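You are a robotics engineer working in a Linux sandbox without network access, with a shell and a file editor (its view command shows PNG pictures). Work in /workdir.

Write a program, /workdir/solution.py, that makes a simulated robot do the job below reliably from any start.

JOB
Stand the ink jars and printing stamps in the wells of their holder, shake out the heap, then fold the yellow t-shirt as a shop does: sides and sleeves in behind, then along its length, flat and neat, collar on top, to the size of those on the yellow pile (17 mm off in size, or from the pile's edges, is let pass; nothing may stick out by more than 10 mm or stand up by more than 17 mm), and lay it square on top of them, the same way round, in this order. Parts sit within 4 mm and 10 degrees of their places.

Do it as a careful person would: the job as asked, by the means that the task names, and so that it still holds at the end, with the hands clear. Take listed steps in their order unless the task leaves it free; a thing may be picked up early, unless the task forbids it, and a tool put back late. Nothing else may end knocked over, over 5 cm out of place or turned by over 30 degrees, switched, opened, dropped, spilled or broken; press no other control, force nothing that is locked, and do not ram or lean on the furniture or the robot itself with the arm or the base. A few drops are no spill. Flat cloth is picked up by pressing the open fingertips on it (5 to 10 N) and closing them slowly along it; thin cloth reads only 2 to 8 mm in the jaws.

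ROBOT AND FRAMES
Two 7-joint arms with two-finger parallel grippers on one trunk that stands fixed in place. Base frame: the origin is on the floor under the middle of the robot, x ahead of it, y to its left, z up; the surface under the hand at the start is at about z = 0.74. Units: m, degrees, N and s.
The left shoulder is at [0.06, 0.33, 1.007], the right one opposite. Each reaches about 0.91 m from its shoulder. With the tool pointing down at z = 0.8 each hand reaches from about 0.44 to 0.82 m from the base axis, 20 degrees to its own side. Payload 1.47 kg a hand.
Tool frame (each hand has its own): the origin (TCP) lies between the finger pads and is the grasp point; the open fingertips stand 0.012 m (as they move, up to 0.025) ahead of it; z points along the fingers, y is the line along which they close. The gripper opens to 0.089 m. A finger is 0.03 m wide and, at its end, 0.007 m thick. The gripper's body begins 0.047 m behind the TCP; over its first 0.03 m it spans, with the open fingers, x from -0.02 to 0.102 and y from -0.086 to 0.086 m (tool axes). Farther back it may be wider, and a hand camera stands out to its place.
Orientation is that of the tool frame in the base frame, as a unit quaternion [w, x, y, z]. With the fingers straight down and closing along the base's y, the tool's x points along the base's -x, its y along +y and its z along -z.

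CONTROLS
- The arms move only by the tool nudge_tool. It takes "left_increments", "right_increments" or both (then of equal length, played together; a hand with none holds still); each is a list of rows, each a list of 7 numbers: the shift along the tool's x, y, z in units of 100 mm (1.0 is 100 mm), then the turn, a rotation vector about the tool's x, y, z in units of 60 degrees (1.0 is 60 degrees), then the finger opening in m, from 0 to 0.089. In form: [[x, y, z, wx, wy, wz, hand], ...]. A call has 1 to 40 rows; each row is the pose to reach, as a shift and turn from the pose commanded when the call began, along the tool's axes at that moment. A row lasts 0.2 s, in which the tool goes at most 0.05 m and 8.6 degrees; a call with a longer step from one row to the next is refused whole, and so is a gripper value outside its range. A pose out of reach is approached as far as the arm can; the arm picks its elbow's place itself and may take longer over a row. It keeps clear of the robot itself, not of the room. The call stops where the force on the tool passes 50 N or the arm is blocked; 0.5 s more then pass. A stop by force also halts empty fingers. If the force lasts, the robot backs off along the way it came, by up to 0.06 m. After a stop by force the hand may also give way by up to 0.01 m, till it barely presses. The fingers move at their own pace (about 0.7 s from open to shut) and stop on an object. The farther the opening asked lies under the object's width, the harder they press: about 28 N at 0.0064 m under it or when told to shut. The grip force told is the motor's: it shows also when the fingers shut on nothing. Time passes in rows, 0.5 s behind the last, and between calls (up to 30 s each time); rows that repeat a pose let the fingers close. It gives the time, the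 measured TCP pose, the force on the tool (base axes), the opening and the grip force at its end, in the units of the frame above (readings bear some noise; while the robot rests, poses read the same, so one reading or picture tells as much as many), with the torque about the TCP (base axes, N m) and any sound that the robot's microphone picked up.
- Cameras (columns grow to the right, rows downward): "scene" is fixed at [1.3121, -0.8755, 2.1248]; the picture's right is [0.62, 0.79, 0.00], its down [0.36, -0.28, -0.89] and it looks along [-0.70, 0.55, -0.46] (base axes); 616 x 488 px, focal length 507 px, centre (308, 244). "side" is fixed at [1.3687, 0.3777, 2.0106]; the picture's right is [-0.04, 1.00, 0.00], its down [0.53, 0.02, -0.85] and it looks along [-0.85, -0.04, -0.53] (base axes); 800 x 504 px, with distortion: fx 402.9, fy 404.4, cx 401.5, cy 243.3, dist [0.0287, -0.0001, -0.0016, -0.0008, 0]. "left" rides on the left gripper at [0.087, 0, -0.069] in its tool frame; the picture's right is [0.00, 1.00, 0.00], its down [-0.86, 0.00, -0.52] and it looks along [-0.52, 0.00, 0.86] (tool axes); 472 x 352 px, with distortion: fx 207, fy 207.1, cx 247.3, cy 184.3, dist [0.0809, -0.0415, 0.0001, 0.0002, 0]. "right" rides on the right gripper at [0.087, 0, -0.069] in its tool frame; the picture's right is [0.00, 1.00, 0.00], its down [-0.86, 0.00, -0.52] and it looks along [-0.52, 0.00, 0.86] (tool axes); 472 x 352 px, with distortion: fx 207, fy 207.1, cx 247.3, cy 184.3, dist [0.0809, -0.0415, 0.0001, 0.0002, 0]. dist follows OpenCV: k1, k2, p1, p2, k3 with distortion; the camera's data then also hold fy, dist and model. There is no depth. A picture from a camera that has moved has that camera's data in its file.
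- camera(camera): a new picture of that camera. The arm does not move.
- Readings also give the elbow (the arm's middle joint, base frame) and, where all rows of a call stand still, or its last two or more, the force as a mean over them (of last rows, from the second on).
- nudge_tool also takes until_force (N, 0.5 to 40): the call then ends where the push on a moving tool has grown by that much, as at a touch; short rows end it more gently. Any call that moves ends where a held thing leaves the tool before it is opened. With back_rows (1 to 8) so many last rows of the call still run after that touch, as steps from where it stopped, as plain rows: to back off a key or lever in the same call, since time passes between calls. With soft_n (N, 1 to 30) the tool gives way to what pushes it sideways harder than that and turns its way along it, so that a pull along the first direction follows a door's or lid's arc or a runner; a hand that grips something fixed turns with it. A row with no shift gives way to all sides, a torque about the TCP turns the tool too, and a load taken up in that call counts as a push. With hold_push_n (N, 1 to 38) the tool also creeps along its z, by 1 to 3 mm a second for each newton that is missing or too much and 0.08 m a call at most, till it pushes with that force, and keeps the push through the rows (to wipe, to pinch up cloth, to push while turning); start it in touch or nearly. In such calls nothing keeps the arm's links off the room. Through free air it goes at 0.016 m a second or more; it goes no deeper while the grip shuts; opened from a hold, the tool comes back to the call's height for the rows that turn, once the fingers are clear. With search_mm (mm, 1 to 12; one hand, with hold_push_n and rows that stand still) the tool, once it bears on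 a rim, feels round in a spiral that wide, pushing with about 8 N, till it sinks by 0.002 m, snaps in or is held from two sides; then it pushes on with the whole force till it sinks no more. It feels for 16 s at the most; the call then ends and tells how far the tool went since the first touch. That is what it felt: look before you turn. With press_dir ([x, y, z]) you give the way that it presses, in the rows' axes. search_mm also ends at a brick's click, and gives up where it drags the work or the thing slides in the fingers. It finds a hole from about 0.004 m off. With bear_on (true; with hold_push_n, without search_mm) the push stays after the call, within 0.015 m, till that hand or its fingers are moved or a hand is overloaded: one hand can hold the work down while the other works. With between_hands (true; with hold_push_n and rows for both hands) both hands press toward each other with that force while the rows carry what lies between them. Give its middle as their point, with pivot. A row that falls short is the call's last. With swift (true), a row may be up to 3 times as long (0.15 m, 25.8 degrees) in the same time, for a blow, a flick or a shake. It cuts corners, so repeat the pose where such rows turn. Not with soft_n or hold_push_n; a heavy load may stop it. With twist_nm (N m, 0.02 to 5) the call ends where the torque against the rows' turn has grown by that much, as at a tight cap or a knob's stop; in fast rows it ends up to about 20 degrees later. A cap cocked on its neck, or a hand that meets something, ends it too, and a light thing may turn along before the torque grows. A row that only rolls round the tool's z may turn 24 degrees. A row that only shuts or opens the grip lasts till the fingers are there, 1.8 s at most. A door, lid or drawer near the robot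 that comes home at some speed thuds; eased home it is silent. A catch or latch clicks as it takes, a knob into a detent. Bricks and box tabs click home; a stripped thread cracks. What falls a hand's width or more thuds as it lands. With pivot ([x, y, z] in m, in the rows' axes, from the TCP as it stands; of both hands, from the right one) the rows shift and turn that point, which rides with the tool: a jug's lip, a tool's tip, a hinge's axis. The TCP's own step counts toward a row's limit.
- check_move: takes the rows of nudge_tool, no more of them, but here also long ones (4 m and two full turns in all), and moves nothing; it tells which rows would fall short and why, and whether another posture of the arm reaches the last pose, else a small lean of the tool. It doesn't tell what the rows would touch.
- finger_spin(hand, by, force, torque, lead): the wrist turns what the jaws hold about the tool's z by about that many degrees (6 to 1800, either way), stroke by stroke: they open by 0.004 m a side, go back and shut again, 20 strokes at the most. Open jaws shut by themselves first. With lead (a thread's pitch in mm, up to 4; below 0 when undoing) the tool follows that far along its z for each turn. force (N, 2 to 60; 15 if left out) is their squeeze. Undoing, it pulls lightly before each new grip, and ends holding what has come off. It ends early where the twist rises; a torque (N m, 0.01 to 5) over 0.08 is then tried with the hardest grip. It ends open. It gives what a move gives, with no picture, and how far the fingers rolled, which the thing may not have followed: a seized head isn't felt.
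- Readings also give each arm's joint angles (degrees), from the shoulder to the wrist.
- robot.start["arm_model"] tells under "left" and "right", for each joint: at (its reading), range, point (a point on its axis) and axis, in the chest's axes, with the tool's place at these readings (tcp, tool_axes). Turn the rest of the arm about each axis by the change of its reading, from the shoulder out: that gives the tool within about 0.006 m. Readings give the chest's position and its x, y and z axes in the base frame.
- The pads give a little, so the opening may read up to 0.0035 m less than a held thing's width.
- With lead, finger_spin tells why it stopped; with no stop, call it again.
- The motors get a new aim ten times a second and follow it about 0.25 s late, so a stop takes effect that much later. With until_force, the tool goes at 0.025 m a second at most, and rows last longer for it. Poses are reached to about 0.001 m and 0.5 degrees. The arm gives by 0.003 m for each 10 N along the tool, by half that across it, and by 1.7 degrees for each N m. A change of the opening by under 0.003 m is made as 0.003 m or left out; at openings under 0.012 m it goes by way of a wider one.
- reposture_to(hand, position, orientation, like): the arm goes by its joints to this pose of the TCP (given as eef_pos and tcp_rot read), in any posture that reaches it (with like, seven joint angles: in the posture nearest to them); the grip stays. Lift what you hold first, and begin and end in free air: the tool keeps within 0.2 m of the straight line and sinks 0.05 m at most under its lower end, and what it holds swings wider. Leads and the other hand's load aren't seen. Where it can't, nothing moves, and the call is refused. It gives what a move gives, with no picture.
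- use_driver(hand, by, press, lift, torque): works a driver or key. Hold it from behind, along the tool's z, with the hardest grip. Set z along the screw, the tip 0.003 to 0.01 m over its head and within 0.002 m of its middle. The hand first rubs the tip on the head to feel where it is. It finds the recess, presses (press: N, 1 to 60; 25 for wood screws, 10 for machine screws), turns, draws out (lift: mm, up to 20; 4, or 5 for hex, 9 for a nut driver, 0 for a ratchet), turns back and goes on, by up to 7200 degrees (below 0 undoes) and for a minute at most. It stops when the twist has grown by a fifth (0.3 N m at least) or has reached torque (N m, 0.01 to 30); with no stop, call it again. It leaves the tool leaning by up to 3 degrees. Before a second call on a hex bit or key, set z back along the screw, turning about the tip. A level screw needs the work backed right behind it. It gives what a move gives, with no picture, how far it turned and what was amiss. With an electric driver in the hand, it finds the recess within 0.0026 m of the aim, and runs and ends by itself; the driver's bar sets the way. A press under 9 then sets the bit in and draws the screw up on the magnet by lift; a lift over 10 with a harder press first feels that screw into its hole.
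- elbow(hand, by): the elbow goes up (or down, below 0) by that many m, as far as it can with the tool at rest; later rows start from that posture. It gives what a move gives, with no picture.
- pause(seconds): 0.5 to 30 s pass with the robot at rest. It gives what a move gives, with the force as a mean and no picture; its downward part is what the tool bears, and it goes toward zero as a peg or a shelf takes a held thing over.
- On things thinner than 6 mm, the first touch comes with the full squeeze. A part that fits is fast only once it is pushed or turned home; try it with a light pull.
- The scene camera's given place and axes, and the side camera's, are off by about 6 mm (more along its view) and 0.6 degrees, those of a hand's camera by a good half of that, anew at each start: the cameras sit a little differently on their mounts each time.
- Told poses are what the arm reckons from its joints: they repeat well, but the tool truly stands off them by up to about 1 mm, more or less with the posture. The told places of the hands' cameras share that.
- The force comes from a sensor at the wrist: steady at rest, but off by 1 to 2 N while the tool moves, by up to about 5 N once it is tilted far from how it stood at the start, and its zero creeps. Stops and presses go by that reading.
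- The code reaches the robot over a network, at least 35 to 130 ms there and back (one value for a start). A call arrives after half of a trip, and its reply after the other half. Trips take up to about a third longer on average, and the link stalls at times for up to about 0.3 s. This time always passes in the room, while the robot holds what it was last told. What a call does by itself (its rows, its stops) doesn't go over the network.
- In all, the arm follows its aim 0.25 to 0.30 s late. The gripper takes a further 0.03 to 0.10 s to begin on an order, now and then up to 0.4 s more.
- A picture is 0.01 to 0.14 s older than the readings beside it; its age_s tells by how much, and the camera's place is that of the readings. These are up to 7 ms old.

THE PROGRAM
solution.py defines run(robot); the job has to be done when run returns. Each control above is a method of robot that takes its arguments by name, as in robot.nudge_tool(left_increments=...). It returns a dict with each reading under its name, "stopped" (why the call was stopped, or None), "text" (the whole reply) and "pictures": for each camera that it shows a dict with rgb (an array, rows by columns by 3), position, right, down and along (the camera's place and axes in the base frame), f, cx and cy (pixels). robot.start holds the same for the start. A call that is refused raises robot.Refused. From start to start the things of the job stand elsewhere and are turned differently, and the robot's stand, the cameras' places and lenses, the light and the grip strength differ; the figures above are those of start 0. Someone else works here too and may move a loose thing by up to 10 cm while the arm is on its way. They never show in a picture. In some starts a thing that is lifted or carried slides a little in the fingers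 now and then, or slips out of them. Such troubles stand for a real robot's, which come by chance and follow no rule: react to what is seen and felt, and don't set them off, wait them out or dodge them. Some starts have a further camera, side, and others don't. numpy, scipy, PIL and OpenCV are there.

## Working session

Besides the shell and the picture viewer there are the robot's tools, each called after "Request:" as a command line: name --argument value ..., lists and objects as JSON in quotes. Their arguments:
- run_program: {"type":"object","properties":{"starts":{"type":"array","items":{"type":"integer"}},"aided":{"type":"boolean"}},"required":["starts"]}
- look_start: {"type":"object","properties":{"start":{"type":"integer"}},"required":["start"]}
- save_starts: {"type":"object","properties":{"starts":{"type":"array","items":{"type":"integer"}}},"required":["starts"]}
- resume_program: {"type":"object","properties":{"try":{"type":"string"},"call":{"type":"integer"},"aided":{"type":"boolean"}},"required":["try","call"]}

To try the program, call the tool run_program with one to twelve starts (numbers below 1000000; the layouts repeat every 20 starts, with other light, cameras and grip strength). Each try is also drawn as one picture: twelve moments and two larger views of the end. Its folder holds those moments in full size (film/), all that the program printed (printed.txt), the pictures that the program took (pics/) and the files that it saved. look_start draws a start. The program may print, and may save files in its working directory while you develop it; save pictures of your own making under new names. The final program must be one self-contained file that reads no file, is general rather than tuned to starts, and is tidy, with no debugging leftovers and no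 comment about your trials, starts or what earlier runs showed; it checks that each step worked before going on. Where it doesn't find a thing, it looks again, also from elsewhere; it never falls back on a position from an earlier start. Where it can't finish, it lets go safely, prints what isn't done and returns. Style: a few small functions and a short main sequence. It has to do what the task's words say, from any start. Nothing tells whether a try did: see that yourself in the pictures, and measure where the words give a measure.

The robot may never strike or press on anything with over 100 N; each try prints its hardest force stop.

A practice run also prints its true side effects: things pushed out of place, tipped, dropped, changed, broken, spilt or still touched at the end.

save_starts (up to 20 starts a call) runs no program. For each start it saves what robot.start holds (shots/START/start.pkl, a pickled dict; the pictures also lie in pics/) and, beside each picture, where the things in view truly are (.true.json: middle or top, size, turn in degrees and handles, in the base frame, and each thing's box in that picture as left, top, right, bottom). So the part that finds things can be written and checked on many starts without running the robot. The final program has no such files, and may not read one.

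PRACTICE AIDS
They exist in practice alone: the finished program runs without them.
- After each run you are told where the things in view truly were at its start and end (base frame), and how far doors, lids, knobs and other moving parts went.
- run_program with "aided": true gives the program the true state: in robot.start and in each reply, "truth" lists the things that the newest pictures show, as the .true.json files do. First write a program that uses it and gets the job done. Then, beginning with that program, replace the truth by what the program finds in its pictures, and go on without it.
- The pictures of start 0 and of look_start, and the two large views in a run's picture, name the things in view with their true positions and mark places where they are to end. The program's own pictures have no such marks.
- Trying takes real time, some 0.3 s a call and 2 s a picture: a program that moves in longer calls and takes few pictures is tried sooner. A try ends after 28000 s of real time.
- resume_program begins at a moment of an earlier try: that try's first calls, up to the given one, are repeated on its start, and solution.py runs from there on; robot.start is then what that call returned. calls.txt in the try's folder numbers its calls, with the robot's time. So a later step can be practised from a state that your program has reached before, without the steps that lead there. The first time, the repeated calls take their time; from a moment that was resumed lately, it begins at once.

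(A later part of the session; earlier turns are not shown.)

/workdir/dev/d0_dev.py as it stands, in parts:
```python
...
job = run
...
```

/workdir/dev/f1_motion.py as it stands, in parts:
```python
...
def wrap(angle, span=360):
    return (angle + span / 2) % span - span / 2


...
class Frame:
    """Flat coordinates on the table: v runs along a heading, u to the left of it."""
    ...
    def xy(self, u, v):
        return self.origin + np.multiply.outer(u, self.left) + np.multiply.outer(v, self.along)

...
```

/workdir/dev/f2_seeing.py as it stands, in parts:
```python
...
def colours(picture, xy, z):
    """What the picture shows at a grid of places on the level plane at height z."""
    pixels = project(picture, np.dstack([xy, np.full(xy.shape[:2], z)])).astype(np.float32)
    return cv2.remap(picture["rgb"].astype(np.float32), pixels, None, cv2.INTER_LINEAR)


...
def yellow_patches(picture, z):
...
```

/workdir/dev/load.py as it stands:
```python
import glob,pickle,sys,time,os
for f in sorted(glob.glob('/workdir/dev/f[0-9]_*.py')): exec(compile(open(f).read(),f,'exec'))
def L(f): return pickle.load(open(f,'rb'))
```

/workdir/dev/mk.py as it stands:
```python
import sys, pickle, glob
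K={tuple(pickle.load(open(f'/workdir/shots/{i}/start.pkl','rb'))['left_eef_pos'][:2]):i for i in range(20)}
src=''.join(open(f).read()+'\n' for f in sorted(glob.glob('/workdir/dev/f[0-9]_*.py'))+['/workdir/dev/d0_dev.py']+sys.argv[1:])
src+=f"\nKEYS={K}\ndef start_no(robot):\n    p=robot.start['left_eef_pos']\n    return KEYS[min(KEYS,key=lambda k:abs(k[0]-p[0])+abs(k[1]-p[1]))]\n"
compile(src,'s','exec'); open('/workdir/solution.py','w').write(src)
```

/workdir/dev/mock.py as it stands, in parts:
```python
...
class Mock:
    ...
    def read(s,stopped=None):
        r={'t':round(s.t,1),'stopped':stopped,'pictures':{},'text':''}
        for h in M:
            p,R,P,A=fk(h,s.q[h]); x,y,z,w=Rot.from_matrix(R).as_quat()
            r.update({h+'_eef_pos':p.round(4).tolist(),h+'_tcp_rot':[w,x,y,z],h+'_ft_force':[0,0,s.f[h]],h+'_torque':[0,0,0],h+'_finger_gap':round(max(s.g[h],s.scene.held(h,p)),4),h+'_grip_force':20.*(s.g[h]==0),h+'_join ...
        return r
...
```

```bash
cd /workdir/dev; cat > e17.py <<'EOF'
def body(spy, n):
    job(spy)
EOF
python3 mk.py e17.py; sed -i 's/^S.HOOK.*//' m5.py; timeout 500 python3 m5.py 0 3 2>&1 | tail -20; cat /tmp/m/log.txt | grep -v "^  \[" | tail -12; cat clog.sh plog.sh
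```

```text
case 0
  push F(0.6451,-0.6995,-15.9) F(0.5719,-0.3412,39.1)
  push F(0.5734,-0.3399,39.1) F(0.6451,-0.6995,-15.9)
  time 216
case 3
  push F(0.6588,-0.6414,-12.1) F(0.5896,-0.3392,37.9)
  push F(0.5916,-0.3375,38.2) F(0.6588,-0.6414,-12.1)
  time 275
see_pile F(0.6588,-0.6414,-12.1)
place_beside F(0.5896,-0.3392,37.9)
SNAP 10 push call 92 None t 200.4 real 4
see_pile F(0.5916,-0.3375,38.2)
SNAP 11 push call 95 None t 204.4 real 4
see_strip (patch,F(0.2699,-0.0250,-6.0))
SNAP 12 P call 112 None t 255.2 real 4
SNAP 13 P call 115 None t 259.2 real 4
measure_stack [0.0941 0.0951 0.1084 0.1051]
stack_shirt True
SNAP 14 push call 123 None t 275.0 real 5
see_pile F(0.6610,-0.6418,-12.0)
for d in "$@"; do echo "== ${d##*/} $(sed -n '/^draw_taut/,$p' $d/log.txt | grep -v -E '^  |^SNAP|^draw_taut|see_strip|place_beside|put_down|lies_square|is_face_up True|lies_open True' | sed -E 's/find_hem F.*/hem/; s/measure_strip/ms/; s/see_pile F/p/; s/(0\.[0-9]{3})[0-9]/\1/g; s/ +/ /g; s/TROUBLE/T/; s/shake_out/so/; s/lay_by_hem/lay/' | cut -c1-80 | tr '\n' '|') real $(grep SNAP $d/log.txt | tail -1 | sed 's/.*real //')"; done
for d in "$@"; do echo "== $d $(sed '/^draw_taut/,$d' $d/log.txt | grep -v -E '^  |^SNAP|calibrate|aim_stamp|seat True|forced drop|fetch_stray None' | sed -E 's/lower_into True/in/; s/find_stray/fs/; s/F\(/(/; s/(0\.[0-9]{3})[0-9]/\1/g; s/, /,/g; s/TROUBLE/T/' | cut -c1-60 | uniq | head -${N:-24} | tr '\n' '|')"; done
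```

Request:
run_program --starts '[100,101,102,103,112,113,114,115,116,117,118,119]'

```text
start 100: the program ran to its end; ended at 450 s after 234 calls; force stops 0; side effects: none; picture: runs/023_start100/film.png
truly, at the start (base frame, m): fabric ink jar middle [0.315, 0.128, 0.775], turned -90.0 degrees; fabric ink jar middle [0.383, 0.14, 0.775], turned -90.0 degrees; fabric ink jar middle [0.451, 0.128, 0.775], turned -90.0 degrees; printing stamp middle [0.516, 0.133, 0.767], turned -90.0 degrees; printing stamp middle [0.572, 0.133, 0.767], turned -90.0 degrees; yellow t-shirt middle [0.323, -0.133, 0.772], its own corners (two of the hem, then the upper outer ends) [[0.244, -0.138, 0.741], [0.316, -0.129, 0.741], [0.372, -0.231, 0.741], [0.268, -0.056, 0.741]], the middle of its top edge [0.407, -0.155, 0.745], 21% lying open; ink holder middle [0.44, 0.246, 0.757], turned -90.0 degrees; ink board middle [0.44, 0.188, 0.748], turned -90.0 degrees
truly, at the end (base frame, m): fabric ink jar middle [0.323, 0.245, 0.781], turned -90.0 degrees; fabric ink jar middle [0.385, 0.246, 0.781], turned -90.0 degrees; fabric ink jar middle [0.448, 0.246, 0.781], turned -91.0 degrees; printing stamp middle [0.507, 0.246, 0.773], turned -89.0 degrees; printing stamp middle [0.561, 0.246, 0.773], turned -90.0 degrees; yellow t-shirt middle [0.55, -0.669, 0.794], its own corners (two of the hem, then the upper outer ends) [[0.625, -0.599, 0.79], [0.655, -0.697, 0.787], [0.584, -0.608, 0.798], [0.583, -0.663, 0.797]], the middle of its top edge [0.655, -0.627, 0.783], 28% lying open; folded yellow t-shirt middle [0.553, -0.663, 0.771], turned -67.0 degrees; ink holder middle [0.44, 0.246, 0.757], turned -90.0 degrees; ink board middle [0.44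, 0.188, 0.748], turned -90.0 degrees

start 101: the program ran to its end; ended at 532 s after 260 calls; force stops 0; side effects: none; picture: runs/023_start101/film.png
truly, at the start (base frame, m): fabric ink jar middle [0.315, 0.128, 0.775], turned -90.0 degrees; fabric ink jar middle [0.383, 0.14, 0.775], turned -90.0 degrees; fabric ink jar middle [0.451, 0.128, 0.775], turned -90.0 degrees; printing stamp middle [0.516, 0.133, 0.767], turned -90.0 degrees; printing stamp middle [0.572, 0.133, 0.767], turned -90.0 degrees; yellow t-shirt middle [0.323, -0.133, 0.772], its own corners (two of the hem, then the upper outer ends) [[0.244, -0.138, 0.741], [0.316, -0.129, 0.741], [0.372, -0.231, 0.741], [0.268, -0.056, 0.741]], the middle of its top edge [0.407, -0.155, 0.745], 21% lying open; ink holder middle [0.44, 0.246, 0.757], turned -90.0 degrees; ink board middle [0.44, 0.188, 0.748], turned -90.0 degrees
truly, at the end (base frame, m): fabric ink jar middle [0.325, 0.245, 0.781], turned -90.0 degrees; fabric ink jar middle [0.386, 0.246, 0.781], turned -90.0 degrees; fabric ink jar middle [0.447, 0.245, 0.781], turned -90.0 degrees; printing stamp middle [0.507, 0.245, 0.773], turned -89.0 degrees; printing stamp middle [0.562, 0.246, 0.773], turned -90.0 degrees; yellow t-shirt middle [0.594, -0.645, 0.793], its own corners (two of the hem, then the upper outer ends) [[0.668, -0.573, 0.789], [0.703, -0.662, 0.786], [0.603, -0.591, 0.801], [0.66, -0.625, 0.787]], the middle of its top edge [0.696, -0.603, 0.783], 29% lying open; folded yellow t-shirt middle [0.605, -0.641, 0.771], turned -64.0 degrees; folded yellow t-shirt middle [0.605, -0.649, 0.75], turned -66.0 degrees; ink holder middle [0.441, 0.246, 0.757], turned -90.0 degrees; ink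 board middle [0.44, 0.188, 0.748], turned -90.0 degrees

start 102: the program ran to its end; ended at 424 s after 212 calls; force stops 0; side effects: none; picture: runs/023_start102/film.png
truly, at the start (base frame, m): fabric ink jar middle [0.315, 0.128, 0.775], turned -90.0 degrees; fabric ink jar middle [0.383, 0.14, 0.775], turned -90.0 degrees; fabric ink jar middle [0.451, 0.128, 0.775], turned -90.0 degrees; printing stamp middle [0.516, 0.133, 0.767], turned -90.0 degrees; printing stamp middle [0.572, 0.133, 0.767], turned -90.0 degrees; yellow t-shirt middle [0.317, -0.151, 0.772], its own corners (two of the hem, then the upper outer ends) [[0.396, -0.147, 0.741], [0.324, -0.156, 0.741], [0.268, -0.053, 0.741], [0.372, -0.228, 0.741]], the middle of its top edge [0.233, -0.129, 0.745], 21% lying open; ink holder middle [0.44, 0.246, 0.757], turned -90.0 degrees; ink board middle [0.44, 0.188, 0.748], turned -90.0 degrees
truly, at the end (base frame, m): fabric ink jar middle [0.325, 0.245, 0.781], turned -90.0 degrees; fabric ink jar middle [0.384, 0.244, 0.781], turned -90.0 degrees; fabric ink jar middle [0.449, 0.244, 0.781], turned -89.0 degrees; printing stamp middle [0.508, 0.245, 0.773], turned -90.0 degrees; printing stamp middle [0.562, 0.245, 0.773], turned -88.0 degrees; yellow t-shirt middle [0.567, -0.708, 0.794], its own corners (two of the hem, then the upper outer ends) [[0.691, -0.68, 0.787], [0.638, -0.761, 0.788], [0.627, -0.689, 0.795], [0.617, -0.716, 0.786]], the middle of its top edge [0.673, -0.728, 0.783], 28% lying open; folded yellow t-shirt middle [0.579, -0.704, 0.771], turned -101.0 degrees; folded yellow t-shirt middle [0.574, -0.712, 0.75], turned -102.0 degrees; ink holder middle [0.441, 0.246, 0.757], turned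 -90.0 degrees; ink board middle [0.44, 0.188, 0.748], turned -90.0 degrees

start 103: the program ran to its end; ended at 474 s after 248 calls; force stops 0; side effects: none; picture: runs/023_start103/film.png
truly, at the start (base frame, m): fabric ink jar middle [0.315, 0.128, 0.775], turned -90.0 degrees; fabric ink jar middle [0.383, 0.14, 0.775], turned -90.0 degrees; fabric ink jar middle [0.451, 0.128, 0.775], turned -90.0 degrees; printing stamp middle [0.516, 0.133, 0.767], turned -90.0 degrees; printing stamp middle [0.572, 0.133, 0.767], turned -90.0 degrees; yellow t-shirt middle [0.323, -0.133, 0.772], its own corners (two of the hem, then the upper outer ends) [[0.244, -0.138, 0.741], [0.316, -0.129, 0.741], [0.372, -0.231, 0.741], [0.268, -0.056, 0.741]], the middle of its top edge [0.407, -0.155, 0.745], 21% lying open; ink holder middle [0.44, 0.246, 0.757], turned -90.0 degrees; ink board middle [0.44, 0.188, 0.748], turned -90.0 degrees
truly, at the end (base frame, m): fabric ink jar middle [0.323, 0.244, 0.781], turned -90.0 degrees; fabric ink jar middle [0.388, 0.245, 0.781], turned -90.0 degrees; fabric ink jar middle [0.45, 0.246, 0.781], turned -98.0 degrees; printing stamp middle [0.508, 0.246, 0.773], turned -90.0 degrees; printing stamp middle [0.561, 0.245, 0.773], turned -90.0 degrees; yellow t-shirt middle [0.569, -0.714, 0.792], its own corners (two of the hem, then the upper outer ends) [[0.672, -0.684, 0.789], [0.66, -0.798, 0.787], [0.616, -0.68, 0.795], [0.621, -0.75, 0.787]], the middle of its top edge [0.678, -0.728, 0.784], 28% lying open; folded yellow t-shirt middle [0.581, -0.713, 0.771], turned -95.0 degrees; folded yellow t-shirt middle [0.577, -0.721, 0.75], turned -96.0 degrees; ink holder middle [0.441, 0.245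, 0.757], turned -90.0 degrees; ink board middle [0.44, 0.188, 0.748], turned -90.0 degrees

start 112: the program ran to its end; ended at 883 s after 413 calls; force stops 0; side effects: none; picture: runs/023_start112/film.png
truly, at the start (base frame, m): fabric ink jar middle [0.315, 0.128, 0.775], turned -90.0 degrees; fabric ink jar middle [0.383, 0.14, 0.775], turned -90.0 degrees; fabric ink jar middle [0.451, 0.128, 0.775], turned -90.0 degrees; printing stamp middle [0.516, 0.133, 0.767], turned -90.0 degrees; printing stamp middle [0.572, 0.133, 0.767], turned -90.0 degrees; yellow t-shirt middle [0.317, -0.151, 0.772], its own corners (two of the hem, then the upper outer ends) [[0.396, -0.147, 0.741], [0.324, -0.156, 0.741], [0.268, -0.053, 0.741], [0.372, -0.228, 0.741]], the middle of its top edge [0.233, -0.129, 0.745], 21% lying open; ink holder middle [0.44, 0.246, 0.757], turned -90.0 degrees; ink board middle [0.44, 0.188, 0.748], turned -90.0 degrees
truly, at the end (base frame, m): fabric ink jar middle [0.324, 0.246, 0.781], turned -90.0 degrees; fabric ink jar middle [0.386, 0.246, 0.781], turned -90.0 degrees; fabric ink jar middle [0.449, 0.246, 0.781], turned -90.0 degrees; printing stamp middle [0.507, 0.246, 0.773], turned -92.0 degrees; printing stamp middle [0.562, 0.246, 0.773], turned -91.0 degrees; yellow t-shirt middle [0.554, -0.742, 0.794], its own corners (two of the hem, then the upper outer ends) [[0.608, -0.705, 0.799], [0.623, -0.796, 0.788], [0.61, -0.708, 0.806], [0.605, -0.761, 0.795]], the middle of its top edge [0.67, -0.738, 0.783], 30% lying open; folded yellow t-shirt middle [0.567, -0.745, 0.771], turned -88.0 degrees; folded yellow t-shirt middle [0.57, -0.747, 0.75], turned -90.0 degrees; ink holder middle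 [0.441, 0.246, 0.757], turned -90.0 degrees; ink board middle [0.44, 0.188, 0.748], turned -90.0 degrees

start 113: the program ran to its end; ended at 429 s after 209 calls; force stops 0; side effects: none; picture: runs/023_start113/film.png
truly, at the start (base frame, m): fabric ink jar middle [0.315, 0.128, 0.775], turned -90.0 degrees; fabric ink jar middle [0.383, 0.14, 0.775], turned -90.0 degrees; fabric ink jar middle [0.451, 0.128, 0.775], turned -90.0 degrees; printing stamp middle [0.516, 0.133, 0.767], turned -90.0 degrees; printing stamp middle [0.572, 0.133, 0.767], turned -90.0 degrees; yellow t-shirt middle [0.323, -0.133, 0.772], its own corners (two of the hem, then the upper outer ends) [[0.244, -0.137, 0.741], [0.316, -0.128, 0.741], [0.372, -0.231, 0.741], [0.268, -0.056, 0.741]], the middle of its top edge [0.407, -0.155, 0.745], 21% lying open; ink holder middle [0.44, 0.246, 0.757], turned -90.0 degrees; ink board middle [0.44, 0.188, 0.748], turned -90.0 degrees
truly, at the end (base frame, m): fabric ink jar middle [0.325, 0.246, 0.781], turned -90.0 degrees; fabric ink jar middle [0.385, 0.246, 0.781], turned -90.0 degrees; fabric ink jar middle [0.447, 0.246, 0.781], turned -90.0 degrees; printing stamp middle [0.508, 0.245, 0.773], turned -91.0 degrees; printing stamp middle [0.561, 0.246, 0.773], turned -91.0 degrees; yellow t-shirt middle [0.483, -0.664, 0.795], its own corners (two of the hem, then the upper outer ends) [[0.594, -0.652, 0.791], [0.561, -0.726, 0.787], [0.54, -0.627, 0.797], [0.52, -0.667, 0.786]], the middle of its top edge [0.59, -0.704, 0.783], 28% lying open; folded yellow t-shirt middle [0.494, -0.666, 0.771], turned -109.0 degrees; folded yellow t-shirt middle [0.489, -0.665, 0.75], turned -112.0 degrees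; ink holder middle [0.44, 0.246, 0.757], turned -90.0 degrees; ink board middle [0.44, 0.188, 0.748], turned -90.0 degrees

start 114: the program ran to its end; ended at 533 s after 284 calls; force stops 0; side effects: none; picture: runs/023_start114/film.png
truly, at the start (base frame, m): fabric ink jar middle [0.315, 0.128, 0.775], turned -90.0 degrees; fabric ink jar middle [0.383, 0.14, 0.775], turned -90.0 degrees; fabric ink jar middle [0.451, 0.128, 0.775], turned -90.0 degrees; printing stamp middle [0.516, 0.133, 0.767], turned -90.0 degrees; printing stamp middle [0.572, 0.133, 0.767], turned -90.0 degrees; yellow t-shirt middle [0.317, -0.151, 0.772], its own corners (two of the hem, then the upper outer ends) [[0.396, -0.147, 0.741], [0.324, -0.156, 0.741], [0.268, -0.053, 0.741], [0.372, -0.228, 0.741]], the middle of its top edge [0.233, -0.129, 0.745], 21% lying open; ink holder middle [0.44, 0.246, 0.757], turned -90.0 degrees; ink board middle [0.44, 0.188, 0.748], turned -90.0 degrees
truly, at the end (base frame, m): fabric ink jar middle [0.323, 0.245, 0.781], turned -90.0 degrees; fabric ink jar middle [0.387, 0.244, 0.781], turned -83.0 degrees; fabric ink jar middle [0.448, 0.246, 0.781], turned -90.0 degrees; printing stamp middle [0.507, 0.244, 0.773], turned -89.0 degrees; printing stamp middle [0.562, 0.245, 0.773], turned -90.0 degrees; yellow t-shirt middle [0.462, -0.643, 0.793], its own corners (two of the hem, then the upper outer ends) [[0.54, -0.584, 0.798], [0.552, -0.688, 0.794], [0.522, -0.622, 0.8], [0.501, -0.654, 0.791]], the middle of its top edge [0.573, -0.638, 0.783], 29% lying open; folded yellow t-shirt middle [0.475, -0.642, 0.771], turned -87.0 degrees; folded yellow t-shirt middle [0.476, -0.643, 0.75], turned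 -89.0 degrees; ink holder middle [0.441, 0.245, 0.757], turned -90.0 degrees; ink board middle [0.441, 0.188, 0.748], turned -90.0 degrees

start 115: the program ran to its end; ended at 425 s after 217 calls; force stops 0; side effects: none; picture: runs/023_start115/film.png
truly, at the start (base frame, m): fabric ink jar middle [0.315, 0.128, 0.775], turned -90.0 degrees; fabric ink jar middle [0.383, 0.14, 0.775], turned -90.0 degrees; fabric ink jar middle [0.451, 0.128, 0.775], turned -90.0 degrees; printing stamp middle [0.516, 0.133, 0.767], turned -90.0 degrees; printing stamp middle [0.572, 0.133, 0.767], turned -90.0 degrees; yellow t-shirt middle [0.317, -0.151, 0.772], its own corners (two of the hem, then the upper outer ends) [[0.396, -0.147, 0.741], [0.324, -0.156, 0.741], [0.268, -0.053, 0.741], [0.372, -0.228, 0.741]], the middle of its top edge [0.233, -0.129, 0.745], 21% lying open; ink holder middle [0.44, 0.246, 0.757], turned -90.0 degrees; ink board middle [0.44, 0.188, 0.748], turned -90.0 degrees
truly, at the end (base frame, m): fabric ink jar middle [0.324, 0.246, 0.781], turned -90.0 degrees; fabric ink jar middle [0.384, 0.246, 0.781], turned -90.0 degrees; fabric ink jar middle [0.448, 0.247, 0.781], turned -90.0 degrees; printing stamp middle [0.507, 0.245, 0.773], turned -89.0 degrees; printing stamp middle [0.562, 0.245, 0.773], turned -89.0 degrees; yellow t-shirt middle [0.645, -0.636, 0.793], its own corners (two of the hem, then the upper outer ends) [[0.731, -0.621, 0.786], [0.723, -0.722, 0.786], [0.715, -0.626, 0.797], [0.692, -0.64, 0.786]], the middle of its top edge [0.762, -0.658, 0.783], 30% lying open; ink holder middle [0.44, 0.246, 0.757], turned -90.0 degrees; ink board middle [0.44, 0.188, 0.748], turned -90.0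 degrees

start 116: the program ran to its end; ended at 442 s after 210 calls; force stops 0; side effects: none; picture: runs/023_start116/film.png
truly, at the start (base frame, m): fabric ink jar middle [0.315, 0.128, 0.775], turned -90.0 degrees; fabric ink jar middle [0.383, 0.14, 0.775], turned -90.0 degrees; fabric ink jar middle [0.451, 0.128, 0.775], turned -90.0 degrees; printing stamp middle [0.516, 0.133, 0.767], turned -90.0 degrees; printing stamp middle [0.572, 0.133, 0.767], turned -90.0 degrees; yellow t-shirt middle [0.323, -0.133, 0.772], its own corners (two of the hem, then the upper outer ends) [[0.244, -0.138, 0.741], [0.316, -0.129, 0.741], [0.372, -0.231, 0.741], [0.268, -0.056, 0.741]], the middle of its top edge [0.407, -0.155, 0.745], 21% lying open; ink holder middle [0.44, 0.246, 0.757], turned -90.0 degrees; ink board middle [0.44, 0.188, 0.748], turned -90.0 degrees
truly, at the end (base frame, m): fabric ink jar middle [0.324, 0.244, 0.781], turned -91.0 degrees; fabric ink jar middle [0.385, 0.244, 0.781], turned -90.0 degrees; fabric ink jar middle [0.448, 0.245, 0.781], turned -90.0 degrees; printing stamp middle [0.507, 0.246, 0.773], turned -91.0 degrees; printing stamp middle [0.561, 0.245, 0.773], turned -90.0 degrees; yellow t-shirt middle [0.679, -0.717, 0.794], its own corners (two of the hem, then the upper outer ends) [[0.748, -0.724, 0.792], [0.74, -0.811, 0.783], [0.751, -0.699, 0.805], [0.718, -0.724, 0.792]], the middle of its top edge [0.794, -0.75, 0.783], 29% lying open; folded yellow t-shirt middle [0.691, -0.718, 0.771], turned -106.0 degrees; folded yellow t-shirt middle [0.689, -0.72, 0.75], turned -108.0 degrees; ink holder middle [0.44, 0.246, 0.757], turned -90.0 degrees; ink board middle [0.44, 0.188, 0.748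], turned -90.0 degrees

start 117: the program ran to its end; ended at 348 s after 152 calls; force stops 0; side effects: none; picture: runs/023_start117/film.png
truly, at the start (base frame, m): fabric ink jar middle [0.315, 0.128, 0.775], turned -90.0 degrees; fabric ink jar middle [0.383, 0.14, 0.775], turned -90.0 degrees; fabric ink jar middle [0.451, 0.128, 0.775], turned -90.0 degrees; printing stamp middle [0.516, 0.133, 0.767], turned -90.0 degrees; printing stamp middle [0.572, 0.133, 0.767], turned -90.0 degrees; yellow t-shirt middle [0.323, -0.133, 0.772], its own corners (two of the hem, then the upper outer ends) [[0.244, -0.137, 0.741], [0.316, -0.128, 0.741], [0.372, -0.231, 0.741], [0.268, -0.056, 0.741]], the middle of its top edge [0.407, -0.155, 0.745], 21% lying open; ink holder middle [0.44, 0.246, 0.757], turned -90.0 degrees; ink board middle [0.44, 0.188, 0.748], turned -90.0 degrees
truly, at the end (base frame, m): fabric ink jar middle [0.314, 0.128, 0.775], turned -90.0 degrees; fabric ink jar middle [0.374, 0.155, 0.767], turned -68.0 degrees; fabric ink jar middle [0.451, 0.128, 0.775], turned -90.0 degrees; printing stamp middle [0.516, 0.133, 0.767], turned -90.0 degrees; printing stamp middle [0.572, 0.133, 0.767], turned -90.0 degrees; yellow t-shirt middle [0.522, -0.638, 0.793], its own corners (two of the hem, then the upper outer ends) [[0.579, -0.577, 0.788], [0.624, -0.672, 0.784], [0.551, -0.603, 0.804], [0.588, -0.632, 0.785]], the middle of its top edge [0.633, -0.593, 0.783], 31% lying open; folded yellow t-shirt middle [0.531, -0.643, 0.75], turned -66.0 degrees; ink holder middle [0.44, 0.246, 0.757], turned -90.0 degrees; ink board middle [0.44, 0.188, 0.748], turned -90.0 degrees
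The jars and stamps are not all in their wells: an arm fell short of its goal.

start 118: the program ran to its end; ended at 434 s after 232 calls; force stops 0; side effects: none; picture: runs/023_start118/film.png
truly, at the start (base frame, m): fabric ink jar middle [0.315, 0.128, 0.775], turned -90.0 degrees; fabric ink jar middle [0.383, 0.14, 0.775], turned -90.0 degrees; fabric ink jar middle [0.451, 0.128, 0.775], turned -90.0 degrees; printing stamp middle [0.516, 0.133, 0.767], turned -90.0 degrees; printing stamp middle [0.572, 0.133, 0.767], turned -90.0 degrees; yellow t-shirt middle [0.317, -0.151, 0.772], its own corners (two of the hem, then the upper outer ends) [[0.396, -0.147, 0.741], [0.324, -0.156, 0.741], [0.268, -0.053, 0.741], [0.372, -0.228, 0.741]], the middle of its top edge [0.233, -0.129, 0.745], 21% lying open; ink holder middle [0.44, 0.246, 0.757], turned -90.0 degrees; ink board middle [0.44, 0.188, 0.748], turned -90.0 degrees
truly, at the end (base frame, m): fabric ink jar middle [0.448, 0.248, 0.781], turned -90.0 degrees; fabric ink jar middle [0.387, 0.245, 0.781], turned -90.0 degrees; fabric ink jar middle [0.325, 0.246, 0.781], turned -135.0 degrees; printing stamp middle [0.508, 0.245, 0.773], turned -90.0 degrees; printing stamp middle [0.562, 0.246, 0.773], turned -91.0 degrees; yellow t-shirt middle [0.477, -0.716, 0.795], its own corners (two of the hem, then the upper outer ends) [[0.58, -0.713, 0.788], [0.52, -0.791, 0.794], [0.538, -0.685, 0.796], [0.502, -0.772, 0.8]], the middle of its top edge [0.589, -0.747, 0.783], 28% lying open; folded yellow t-shirt middle [0.488, -0.717, 0.771], turned -108.0 degrees; folded yellow t-shirt middle [0.483, -0.719, 0.75], turned -109.0 degrees; ink holder middle [0.441,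 0.246, 0.757], turned -90.0 degrees; ink board middle [0.44, 0.188, 0.748], turned -90.0 degrees

start 119: the program ran to its end; ended at 1419 s after 702 calls; force stops 0; side effects: none; picture: runs/023_start119/film.png
truly, at the start (base frame, m): fabric ink jar middle [0.315, 0.128, 0.775], turned -90.0 degrees; fabric ink jar middle [0.383, 0.14, 0.775], turned -90.0 degrees; fabric ink jar middle [0.451, 0.128, 0.775], turned -90.0 degrees; printing stamp middle [0.516, 0.133, 0.767], turned -90.0 degrees; printing stamp middle [0.572, 0.133, 0.767], turned -90.0 degrees; yellow t-shirt middle [0.317, -0.151, 0.772], its own corners (two of the hem, then the upper outer ends) [[0.396, -0.147, 0.741], [0.324, -0.156, 0.741], [0.268, -0.053, 0.741], [0.372, -0.228, 0.741]], the middle of its top edge [0.233, -0.129, 0.745], 21% lying open; ink holder middle [0.44, 0.246, 0.757], turned -90.0 degrees; ink board middle [0.44, 0.188, 0.748], turned -90.0 degrees
truly, at the end (base frame, m): fabric ink jar middle [0.323, 0.245, 0.781], turned -90.0 degrees; fabric ink jar middle [0.385, 0.247, 0.781], turned -85.0 degrees; fabric ink jar middle [0.448, 0.247, 0.781], turned -90.0 degrees; printing stamp middle [0.507, 0.246, 0.773], turned -90.0 degrees; printing stamp middle [0.561, 0.247, 0.773], turned -89.0 degrees; yellow t-shirt middle [0.527, -0.645, 0.794], its own corners (two of the hem, then the upper outer ends) [[0.634, -0.607, 0.788], [0.6, -0.699, 0.787], [0.567, -0.608, 0.798], [0.58, -0.665, 0.795]], the middle of its top edge [0.644, -0.643, 0.786], 28% lying open; folded yellow t-shirt middle [0.54, -0.652, 0.771], turned -97.0 degrees; folded yellow t-shirt middle [0.535, -0.66, 0.75], turned -98.0 degrees; ink holder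 middle [0.44, 0.247, 0.757], turned -90.0 degrees; ink board middle [0.44, 0.188, 0.748], turned -90.0 degrees
```

```bash
cd /workdir/dev; sh plog.sh ../runs/023_*; sh clog.sh ../runs/023_*
```

```text
== ../runs/023_start100 in|
== ../runs/023_start101 in|lower_into False|seat False|in|
== ../runs/023_start102 in|
== ../runs/023_start103 in|
== ../runs/023_start112 in|
== ../runs/023_start113 in|
== ../runs/023_start114 T seat 22 stopped in row 5 (left hand): the held thing left |T seat 32 the fingers met something beside the jar|lower_into False|seat False|in|
== ../runs/023_start115 in|
== ../runs/023_start116 in|
== ../runs/023_start117 T seat 20 the fingers met something beside the jar|T fetch_stray 28 an arm fell short of its goal|put_down None|
== ../runs/023_start118 in|T seat 82 the jar is not in the fingers|in|
== ../runs/023_start119 in|lower_into False|seat False|in|
== 023_start100 so 0.421|hem|is_face_up False|so 0.421|hem|lay True|hem|ms [ 0.002 -0.010 0.004]|p(0.563,-0.659,35.7)|p(0.441,-0.290,3.5)|measure_stack [0.091 0.101 0.118 0.117]|measure_stack [0.091 0.099 0.117 0.119]|stack_shirt True|p(0.561,-0.666,23.4)| real 3059
== 023_start101 so 0.422|hem|is_face_up False|so 0.421|hem|lay True|hem|ms [-0.007 -0.004 0.004]|p(0.602,-0.646,27.8)|p(0.467,-0.336,20.6)|measure_stack [0.106 0.101 0.125 0.111]|measure_stack [0.102 0.101 0.125 0.111]|stack_shirt True|p(0.601,-0.641,25.1)| real 3118
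== 023_start102 so 0.421|hem|lay True|hem|ms [-0.003 -0.008 -0.005 ]|p(0.584,-0.708,-9.5)|p(0.510,-0.325,33.7)|measure_stack [0.090 0.108 0.125 0.111]|measure_stack [0.091 0.101 0.125 0.110]|stack_shirt True|p(0.574,-0.712,-13.8)| real 2596
== 023_start103 so 0.421|hem|is_face_up False|so 0.421|hem|lay True|hem|ms [-0.005 -0.006 0.005]|p(0.582,-0.718,-3.6)|p(0.501,-0.332,29.7)|measure_stack [0.097 0.105 0.122 0.109]|measure_stack [0.097 0.099 0.122 0.108]|stack_shirt True|p(0.577,-0.717,-6.7)| real 3081
== 023_start112 so 0.421|hem|lay True|hem|T fold_sides 157 a hand holds too little cloth|so 0.391|hem|lay True|hem|is_face_up False|so 0.408|find_hem None|so 0.422|find_hem None|so 0.421|find_hem None|so 0.331|hem|is_face_up False|lay True|hem|is_face_up False|so 0.354|hem|lay True|hem|ms [-0.012 0.004 0.009]|p(0.571,-0.748,3.7)|p(0.470,-0.354,26.6)|measure_stack [0.102 0.103 0.121 0.114]|measure_stack [0.103 0.099 0.121 0.111]|stack_shirt True|p(0.565,-0.743,0.0)| real 5478
== 023_start113 so 0.422|hem|is_face_up False|so 0.422|hem|lay True|hem|ms [-0.000 -0.008 -0.006]|p(0.493,-0.668,-18.8)|p(0.479,-0.328,26.0)|measure_stack [0.090 0.095 0.120 0.113]|stack_shirt True|p(0.494,-0.671,-20.4)| real 2706
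== 023_start114 so 0.421|hem|lay True|hem|ms [-0.003 -0.008 0.006]|p(0.476,-0.645,4.9)|p(0.458,-0.281,1.3)|measure_stack [0.100 0.110 0.121 0.106]|measure_stack [0.101 0.102 0.121 0.108]|stack_shirt True|p(0.473,-0.636,0.0)| real 2980
== 023_start115 so 0.422|hem|lay True|hem|ms [-0.004 -0.004 0.001]|p(0.656,-0.637,-8.8)|p(0.565,-0.342,45.0)|measure_stack [0.094 0.108 0.116 0.117]|measure_stack [0.094 0.102 0.116 0.119]|stack_shirt True|p(0.652,-0.641,-11.1)| real 2538
== 023_start116 so 0.422|hem|is_face_up False|so 0.421|hem|lay True|hem|ms [-0.015 -0.007 -0.000]|p(0.689,-0.717,-15.3)|p(0.601,-0.355,45.0)|measure_stack [0.095 0.100 0.120 0.115]|stack_shirt True|p(0.688,-0.723,-19.1)| real 2886
== 023_start117 so 0.421|hem|is_face_up False|so 0.422|hem|lay True|hem|ms [-0.005 -0.004 0.003]|p(0.533,-0.637,32.0)|p(0.442,-0.288,0.0)|measure_stack [0.108 0.099 0.118 0.114 ]|measure_stack [0.100 0.103 0.118 0.114 ]|stack_shirt True|p(0.532,-0.634,26.1)| real 2871
== 023_start118 so 0.422|hem|lay True|hem|ms [-0.008 -0.010 -0.004 ]|p(0.488,-0.720,-16.6)|p(0.478,-0.319,22.2)|measure_stack [0.096 0.094 0.119 0.115]|stack_shirt True|p(0.487,-0.721,-14.0)| real 2722
== 023_start119 so 0.420|hem|lay True|hem|ms [-0.026 -0.013 -0.002]|ms [ 0.008 -0.001 0.004]|p(0.542,-0.654,-5.1)|p(0.485,-0.332,28.2)|T fold_onto_pile 235 a hand holds too little cloth|stack_shirt False|p(0.535,-0.651,-5.7)|so 0.340|hem|lay False|hem|is_face_up False|so 0.36|hem|is_face_up False|lay True|hem|is_face_up False|so 0.382|hem|is_face_up False|lay True|hem|ms [-0.028 -0.016 -0.000]|ms [0.014 0.012 0.018]|so 0.387|hem|is_face_up False|so 0.417|hem|lay True|hem|is_face_up False|so 0.297|find_hem None|so 0.420|hem|lay True|hem|T fold_sides 556 a hand holds too little cloth|so 0.381|hem|lay False|hem|is_face_up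 False|so 0.421|hem|is_face_up False|lay True|hem|ms [-0.003 -0.007 -0.004]|p(0.536,-0.649,-7.1)|p(0.489,-0.326,25.6)|measure_stack [0.100 0.089 0.123 0.111 ]|stack_shirt True|p(0.535,-0.646,-5.4)| real 7377
```

```bash
cd /workdir/runs/023_start117; sed '/^draw_taut/,$d' log.txt | cut -c1-260 | head -50
```

```text
  [1 3s t=3.1 ] R[0.4195,-0.4505,1.0117] g0.0888 F[0.3,-0.3,-0.1] T[0.06,0.05,0.0] q[-27,-19,7,129,3,70,-21]
  [2 6s t=9.4 ] L[0.4498,0.1135,0.9449] g0.0888 F[-0.1,-0.2,0.1] T[0.02,-0.01,0.0] q[36,3,-1,116,-13,70,131]
SNAP 1 rawstart call 3 None t 9.4 real 12
  [4 2s t=11.9 ] L[0.4401,0.1802,0.945] g0.0888 F[0.1,-0.4,0.0] T[0.05,0.02,0.01] q[-4,-6,32,126,-11,66,122]
SNAP 2 rawstart call 5 None t 11.9 real 17
  [6 5s t=17.5 ] L[0.4405,0.3119,0.945] g0.0888 F[0.2,0.1,0.0] T[-0.03,0.02,-0.01] q[-2,-15,-3,137,16,60,-103]
SNAP 3 rawstart call 7 None t 17.5 real 24
  [8 3s t=20.4 ] L[0.3597,0.3999,1.0126] g0.0888 F[0.0,-0.6,0.1] T[0.08,0.01,0.0] q[-15,-34,2,140,1,74,-14]
  [9 3s t=23.5 ] R[0.3804,0.1549,1.0774] g0.0888 F[-0.5,0.0,0.3] T[-0.03,-0.04,-0.04] q[48,-6,8,123,2,23,-2]
SNAP 4 start call 10 None t 23.5 real 31
  [11 3s t=26.1 ] R[0.4201,-0.4512,1.012] g0.0888 F[0.2,-0.4,-0.1] T[0.07,0.03,0.0] q[-27,-19,7,128,2,70,-21]
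calibrate F(0.4397,0.2455,0.1)
  [12 4s t=29.7 ] L[0.4393,0.1212,0.9447] g0.0888 F[-0.1,0.0,0.0] T[0.0,0.01,-0.01] q[14,1,21,119,-13,69,131]
SNAP 5 rawstart call 13 None t 29.7 real 40
  [14 3s t=33.6 ] L[0.3853,0.2441,0.8821] g0.0888 F[0.0,-0.6,0.1] T[0.08,-0.01,0.0] q[19,-19,-5,151,-2,48,16]
  [15 1s t=34.6 ] L[0.3852,0.2453,0.8369] g0.0888 F[-0.1,-0.3,0.2] T[0.05,-0.02,0.0] q[19,-13,-5,154,-2,39,16]
SNAP 6 rawstart call 16 None t 34.6 real 46
  [17 1s t=35.5 ] L[0.3858,0.2455,0.8771] g0.0888 F[-0.2,-0.4,-0.1] T[0.05,-0.03,-0.01] q[19,-18,-5,152,-2,47,16]
  [18 2s t=37.4 ] L[0.3843,0.1408,0.8819] g0.0888 F[0.0,0.0,-0.2] T[-0.01,0.0,0.0] q[30,-11,0,144,0,47,30]
  [19 1s t=39.2 ] L[0.3836,0.1396,0.8342] g0.0689 F[0.5,-0.2,0.1] T[0.02,0.07,0.0] q[30,-5,0,147,0,38,30]
  [20 1s t=40.6 stopped in row 1 (left hand): the force on the tool changed by as much] L[0.384,0.1393,0.8237] g0.0693 F[0.3,0.1,1.0] T[0.05,-0.01,-0.02] q[30,-3,1,147,0,36,31]
TROUBLE seat 20 the fingers met something beside the jar
  [21 2s t=42.2 ] L[0.383,0.1399,0.8931] g0.0857 F[-0.3,-0.4,0.0] T[0.04,-0.03,-0.01] q[30,-12,1,143,0,49,30]
  [22 3s t=45.0 ] L[0.44,0.1202,0.946] g0.0857 F[0.1,-0.4,-0.4] T[0.06,0.01,0.0] q[25,1,10,119,-13,70,131]
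SNAP 7 rawbadpart call 23 None t 45.0 real 57
  [24 5s t=50.0 ] L[0.3973,0.165,0.893] g0.0857 F[0.1,-0.5,-0.3] T[0.08,0.02,0.0] q[28,-12,-2,143,-1,49,-43]
  [25 1s t=50.8 ] L[0.3978,0.1654,0.8529] g0.0743 F[0.3,-0.3,-0.2] T[0.03,0.05,0.0] q[28,-7,-2,146,0,42,-43]
  [26 2s t=53.5 ] L[0.3977,0.1656,0.7995] g0.0743 F[0.5,-0.3,-0.2] T[0.03,0.08,0.0] q[28,1,-2,148,0,31,-44]
  [27 2s t=55.8 ] L[0.3977,0.1658,0.8089] g0.0447 F[0.2,-0.2,0.0] T[0.02,0.03,-0.01] q[27,-1,-1,148,0,33,-44]
  [28 3s t=57.8 ] L[0.3547,0.1417,0.8583] g0.0447 F[0.6,0.7,21.5] T[-0.08,0.34,0.01] q[30,-14,2,151,2,42,-39]
TROUBLE fetch_stray 28 an arm fell short of its goal
  [29 3s t=60.4 ] L[0.35,0.1444,0.8887] g0.0609 F[-0.2,0.2,-0.2] T[-0.04,-0.02,-0.01] q[30,-18,3,149,2,49,-39]
  [30 1s t=61.8 ] L[0.3502,0.1435,0.8796] g0.0888 F[-0.1,-0.2,-0.1] T[0.03,-0.02,0.0] q[30,-17,3,150,1,47,-38] R[0.4202,-0.4505,1.0125] g0.0888 F[0.0,-0.8,-0.2] T[0.13,0.0,0.0] q[-27,-19,7,128,3,70,-21]
  [31 2s t=63.0 ] L[0.3499,0.1447,0.8921] g0.0888 F[-0.1,0.0,-0.4] T[0.0,-0.01,-0.01] q[30,-19,3,149,1,50,-38]
put_down None
  [32 2s t=64.8 ] L[0.3499,0.1447,0.892] g0.0888 F[0.0,0.1,-0.4] T[-0.02,-0.01,-0.01] q[30,-19,3,149,1,50,-38] R[0.4203,-0.4491,1.0123] g0.0888 F[-0.1,-0.8,-0.1] T[0.12,-0.01,0.0] q[-27,-19,7,128,3,70,-21]
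  [33 2s t=66.5 ] L[0.3599,0.4005,1.0116] g0.0888 F[-0.2,0.0,-0.3] T[-0.01,-0.02,0.0] q[-15,-34,1,140,1,74,-14]
  [34 2s t=68.8 ] R[0.415,-0.2002,1.2461] g0.0888 F[-0.3,-0.1,-0.6] T[0.03,-0.07,0.01] q[1,-32,15,107,1,80,16]
SNAP 8 bad call 35 None t 68.8 real 84
  [36 2s t=70.7 ] R[0.415,-0.2002,1.2461] g0.0888 F[-0.2,-0.1,-0.6] T[0.02,-0.06,0.01] q[1,-32,15,107,1,80,16]
  [37 2s t=72.3 ] R[0.2771,-0.1385,1.1161] g0.0888 F[-0.1,-0.3,-0.5] T[0.04,-0.05,0.01] q[41,-52,10,139,-11,75,49]
SNAP 9 bad call 38 None t 72.3 real 88
  [39 2s t=74.0 ] R[0.3745,-0.2354,0.892] g0.0888 F[0.0,-0.3,-0.2] T[0.05,-0.02,0.01] q[19,-22,-2,151,-1,50,9]
  [40 3s t=77.0 ] L[0.2572,-0.05,0.8914] g0.0888 F[0.3,0.1,0.1] T[-0.02,0.05,0.0] q[40,-2,23,132,1,50,93]
  [41 3s t=78.2 ] L[0.259,-0.049,0.804] g0.0397 F[0.1,0.0,0.2] T[0.0,0.03,0.0] q[40,9,22,137,-6,34,98] R[0.3746,-0.2353,0.8044] g0.0397 F[-0.1,-0.4,-0.2] T[0.07,0.0,-0.01] q[19,-8,-2,157,-1,31,9]
  [42 10s t=79.6 ] L[0.2588,-0.0511,0.7686] g0.0399 F[0.1,-0.2,4.9] T[-0.06,-0.09,0.01] q[45,14,17,138,-8,28,100] R[0.3753,-0.2348,0.7674] g0.0399 F[-1.0,-0.7,3.9] T[0.15,-0.01,0.02] q[19,0,-2,158,0,22,8]
  [43 10s t=80.5 ] L[0.2586,-0.0508,0.7685] g0.0399 F[0.2,-0.1,5.6] T[-0.1,-0.12,0.01] q[45,14,17,138,-8,28,100] R[0.3758,-0.2342,0.7666] g0.0403 F[-2.1,0.0,6.8] T[0.23,-0.01,0.04] q[19,0,-2,158,1,22,8]
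  [44 82s t=87.9 ] L[0.2586,-0.052,0.77] g0.004 F[0.8,-1.7,5.9] T[-0.05,-0.02,0.0] q[45,14,17,138,-8,28,100] R[0.3766,-0.2339,0.7679] g0.0048 F[0.0,0.7,5.9] T[0.18,-0.08,0.01] q[19,0,-2,158,0,22,9]
  [45 49s t=92.6 ] L[0.441,-0.0693,1.1412] g0.0023 F[-0.2,-0.5,-0.1] T[0.04,-0.03,0.03] q[37,20,14,62,-5,99,48] R[0.4401,-0.3292,1.1426] g0.0023 F[0.2,-0.2,-0.9] T[0.06,0.01,0.02] q[6,-17,-4,105,-2,92,27]
  [46 35s t=96.6 ] L[0.44,0.0121,1.1441] g0.0021 F[0.0,-0.6,-0.1] T[0.02,-0.01,0.02] q[30,6,11,81,-1,93,39] R[0.4395,-0.4127,1.1454] g0.0023 F[-0.1,-0.2,-0.3] T[0.09,-0.03,0.02] q[2,-16,-12,103,-3,92,16]
```

```bash
cd /workdir/dev; cat sheet.py | head -40; sed -n 1,3p pk.py; for d in ../runs/023_*; do ls $d/shot* | tail -3 | tr '\n' ' '; echo; done | head -3
```

```text
import sys, glob, os, pickle, cv2, numpy as np
sys.path.insert(0,'/workdir/dev')
exec(open('/workdir/dev/load.py').read())
def hmap(p, c, half=0.17, res=0.002, z0=0.735, z1=0.85):
    xy=np.asarray(c)+np.stack(np.meshgrid(np.arange(-half,half,res),np.arange(-half,half,res),indexing='ij'),-1)
    zs=np.arange(z0,z1,0.002); S=[]
    for z in zs:
        a,b=[np.log(colours(q,xy,z).sum(2)+20) for q in (p,p['mate'])]
        a,b=[cv2.GaussianBlur(t,(0,0),0.6)-cv2.GaussianBlur(t,(0,0),3) for t in (a,b)]
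        G=lambda t:cv2.GaussianBlur(t,(0,0),2.6)
        S.append(G(a*b)/np.sqrt(G(a*a)*G(b*b)+1e-9))
    S=gaussian_filter1d(np.array(S),0.8,axis=0); h=cv2.medianBlur(zs[S.argmax(0)].astype(np.float32),5)
    return xy,h,S.max(0)
def tile(f,size=340):
    p=L(f); T=[]
    if 'raw' in f: 
        im=p['rgb'][...,::-1]; T=[cv2.resize(im,(int(size*im.shape[1]/im.shape[0]),size),interpolation=cv2.INTER_AREA)]
    else:
        t=p.get('truth'); half=float(os.environ.get('H',0.24))
        c=t['centre'][:2] if t and not ('pile0' in f or 'near' in f) else (p['position']+p['along']*(0.76-p['position'][2])/p['along'][2])[:2]
        z=t['centre'][2]+0.005 if t else 0.75
        res=2*half/size; xy=np.asarray(c)+np.stack(np.meshgrid(*[np.arange(size)*res-half]*2,indexing='ij'),-1)
        im=colours(p,xy,z); im=(im*min(2,200/np.percentile(im[...,0],97))).clip(0,255).astype(np.uint8)[...,::-1].copy()
        if t:
            for q,col in zip(t['own_corners']+[t['neck']],[(0,0,255),(255,0,255),(255,0,0),(255,255,0),(255,255,255)]): cv2.circle(im,(int((q[1]-c[1]+half)/res),int((q[0]-c[0]+half)/res)),3,col,1)
            cv2.putText(im,'%.3f'%t['top_z'],(3,size-5),0,0.42,(255,255,255),1)
        T=[im]
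        if 'mate' in p and not os.environ.get('NOH'):
            xy,h,q=hmap(p,c,half); r,g,b=colours(p,xy,z).transpose(2,0,1); m=(r-b>0.42*r+4)
            base=0.782 if t and t['centre'][2]>0.775 else 0.74
            v=cv2.applyColorMap(((h-base)/0.05*255).clip(0,255).astype(np.uint8),cv2.COLORMAP_TURBO); v[~m]=0
            v=cv2.resize(v,(size,size)); k=cv2.erode(m.astype(np.uint8),np.ones((7,7)))>0
            if k.any(): cv2.putText(v,'p10/50/90/99 '+' '.join('%d'%(1000*(x-base)) for x in np.percentile(h[k],[10,50,90,99])),(3,size-5),0,0.42,(255,255,255),1)
            T.append(v)
    im=np.hstack(T); cv2.putText(im,f.split('/')[-2].split('start')[-1]+' '+os.path.basename(f)[5:-4],(3,12),0,0.42,(255,255,255),1); return im
if __name__=='__main__':
    out,size,W=sys.argv[1],int(sys.argv[2]),int(sys.argv[3]); rows=[[]]
    for f in sys.argv[4:]:
        if f=='/': rows.append([]); continue
        im=tile(f,size)
exec(open('/workdir/dev/load.py').read())
I=lambda a:(1000*np.array(a)).round().astype(int).tolist()
for d in sys.argv[1:]:
../runs/023_start100/shot_029_T.pkl ../runs/023_start100/shot_030_T.pkl ../runs/023_start100/shot_031_push.pkl 
../runs/023_start101/shot_032_T.pkl ../runs/023_start101/shot_033_T.pkl ../runs/023_start101/shot_034_push.pkl 
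../runs/023_start102/shot_029_T.pkl ../runs/023_start102/shot_030_T.pkl ../runs/023_start102/shot_031_push.pkl 
```

View /workdir/runs/023_start102/film.png

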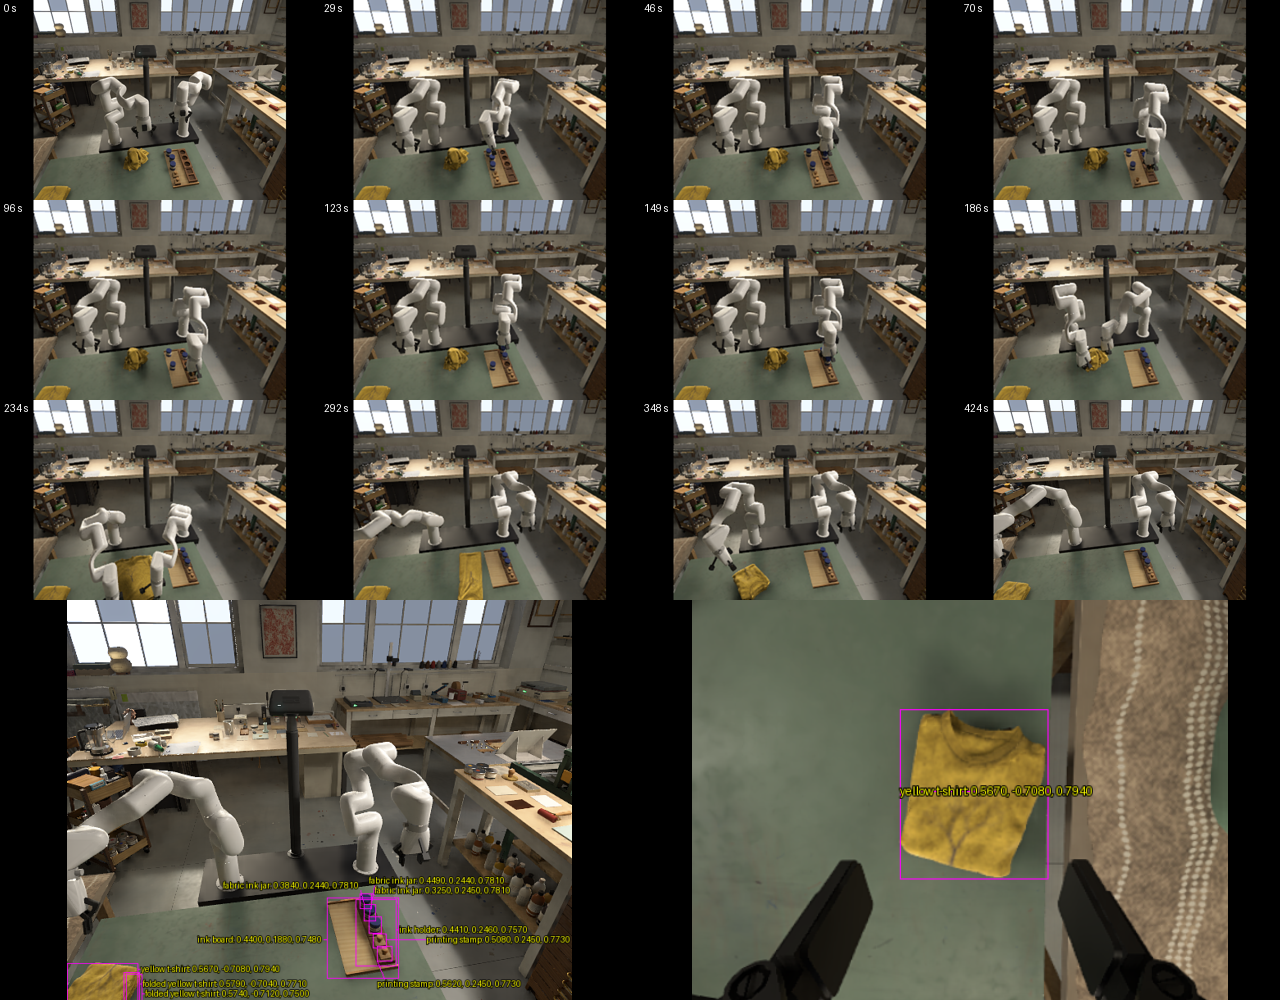

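```bash
cd /workdir/dev; cat > fin.py <<'EOF'
"""Final views of unaided runs, rectified: the last picture of the right hand's camera in pics/."""
exec(open('/workdir/dev/load.py').read())
import json
def load(f):
    j=json.load(open(f[:-4]+'.json')); p={k:(np.array(v) if isinstance(v,list) else v) for k,v in j.items()}
    p['rgb']=cv2.imread(f)[...,::-1].copy(); return p
if __name__=='__main__':
  T=[]
  for d in sys.argv[2:]:
    f=sorted(glob.glob(d+'/pics/*right.png'))[-1]; p=load(f)
    c=(p['position']+p['along']*(0.79-p['position'][2])/p['along'][2])[:2]
    pa=min(yellow_patches(p,0.788),key=lambda q:np.linalg.norm(q.centre-c)); ce,sz,an=cv2.minAreaRect(pa.rim); an+=90*(sz[1]>sz[0]); an=wrap(an,180)
    fr=Frame(ce,an); g=np.linspace(0.15,-0.15,330); im=colours(p,fr.xy(*np.meshgrid(g,g)),0.795)
    im=(im*min(2,205/np.percentile(im[...,0],97))).clip(0,255).astype(np.uint8)[...,::-1].copy()
    cv2.rectangle(im,(165-104,165-126),(165+104,165+126),(255,255,255),1)
    cv2.putText(im,d.split('start')[-1]+' %.3f x %.3f'%tuple(sorted(sz)),(3,14),0,0.45,(255,255,255),1); T.append(im)
  while len(T)%4: T.append(0*T[0])
  cv2.imwrite(sys.argv[1],np.vstack([np.hstack(T[i:i+4]) for i in range(0,len(T),4)]))
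EOF
ls ../runs/023_start100/pics | tail -4; cat ../runs/023_start100/pics/$(ls ../runs/023_start100/pics | grep json | tail -1) | head -c 600; python3 fin.py /tmp/fin.png ../runs/023_*
```

```text
267_right.json
267_right.png
276_right.json
276_right.png
{"position": [0.5675, -0.6594, 1.1566], "right": [-0.0005, -1.0, 0.0013], "down": [-0.9943, 0.0007, 0.1071], "along": [-0.1071, -0.0013, -0.9943], "f": 207.0, "cx": 247.3, "cy": 184.3, "fy": 207.1, "dist": [0.0809, -0.0415, 0.0001, 0.0002, 0], "model": "radial", "age_s": 0.042}
```

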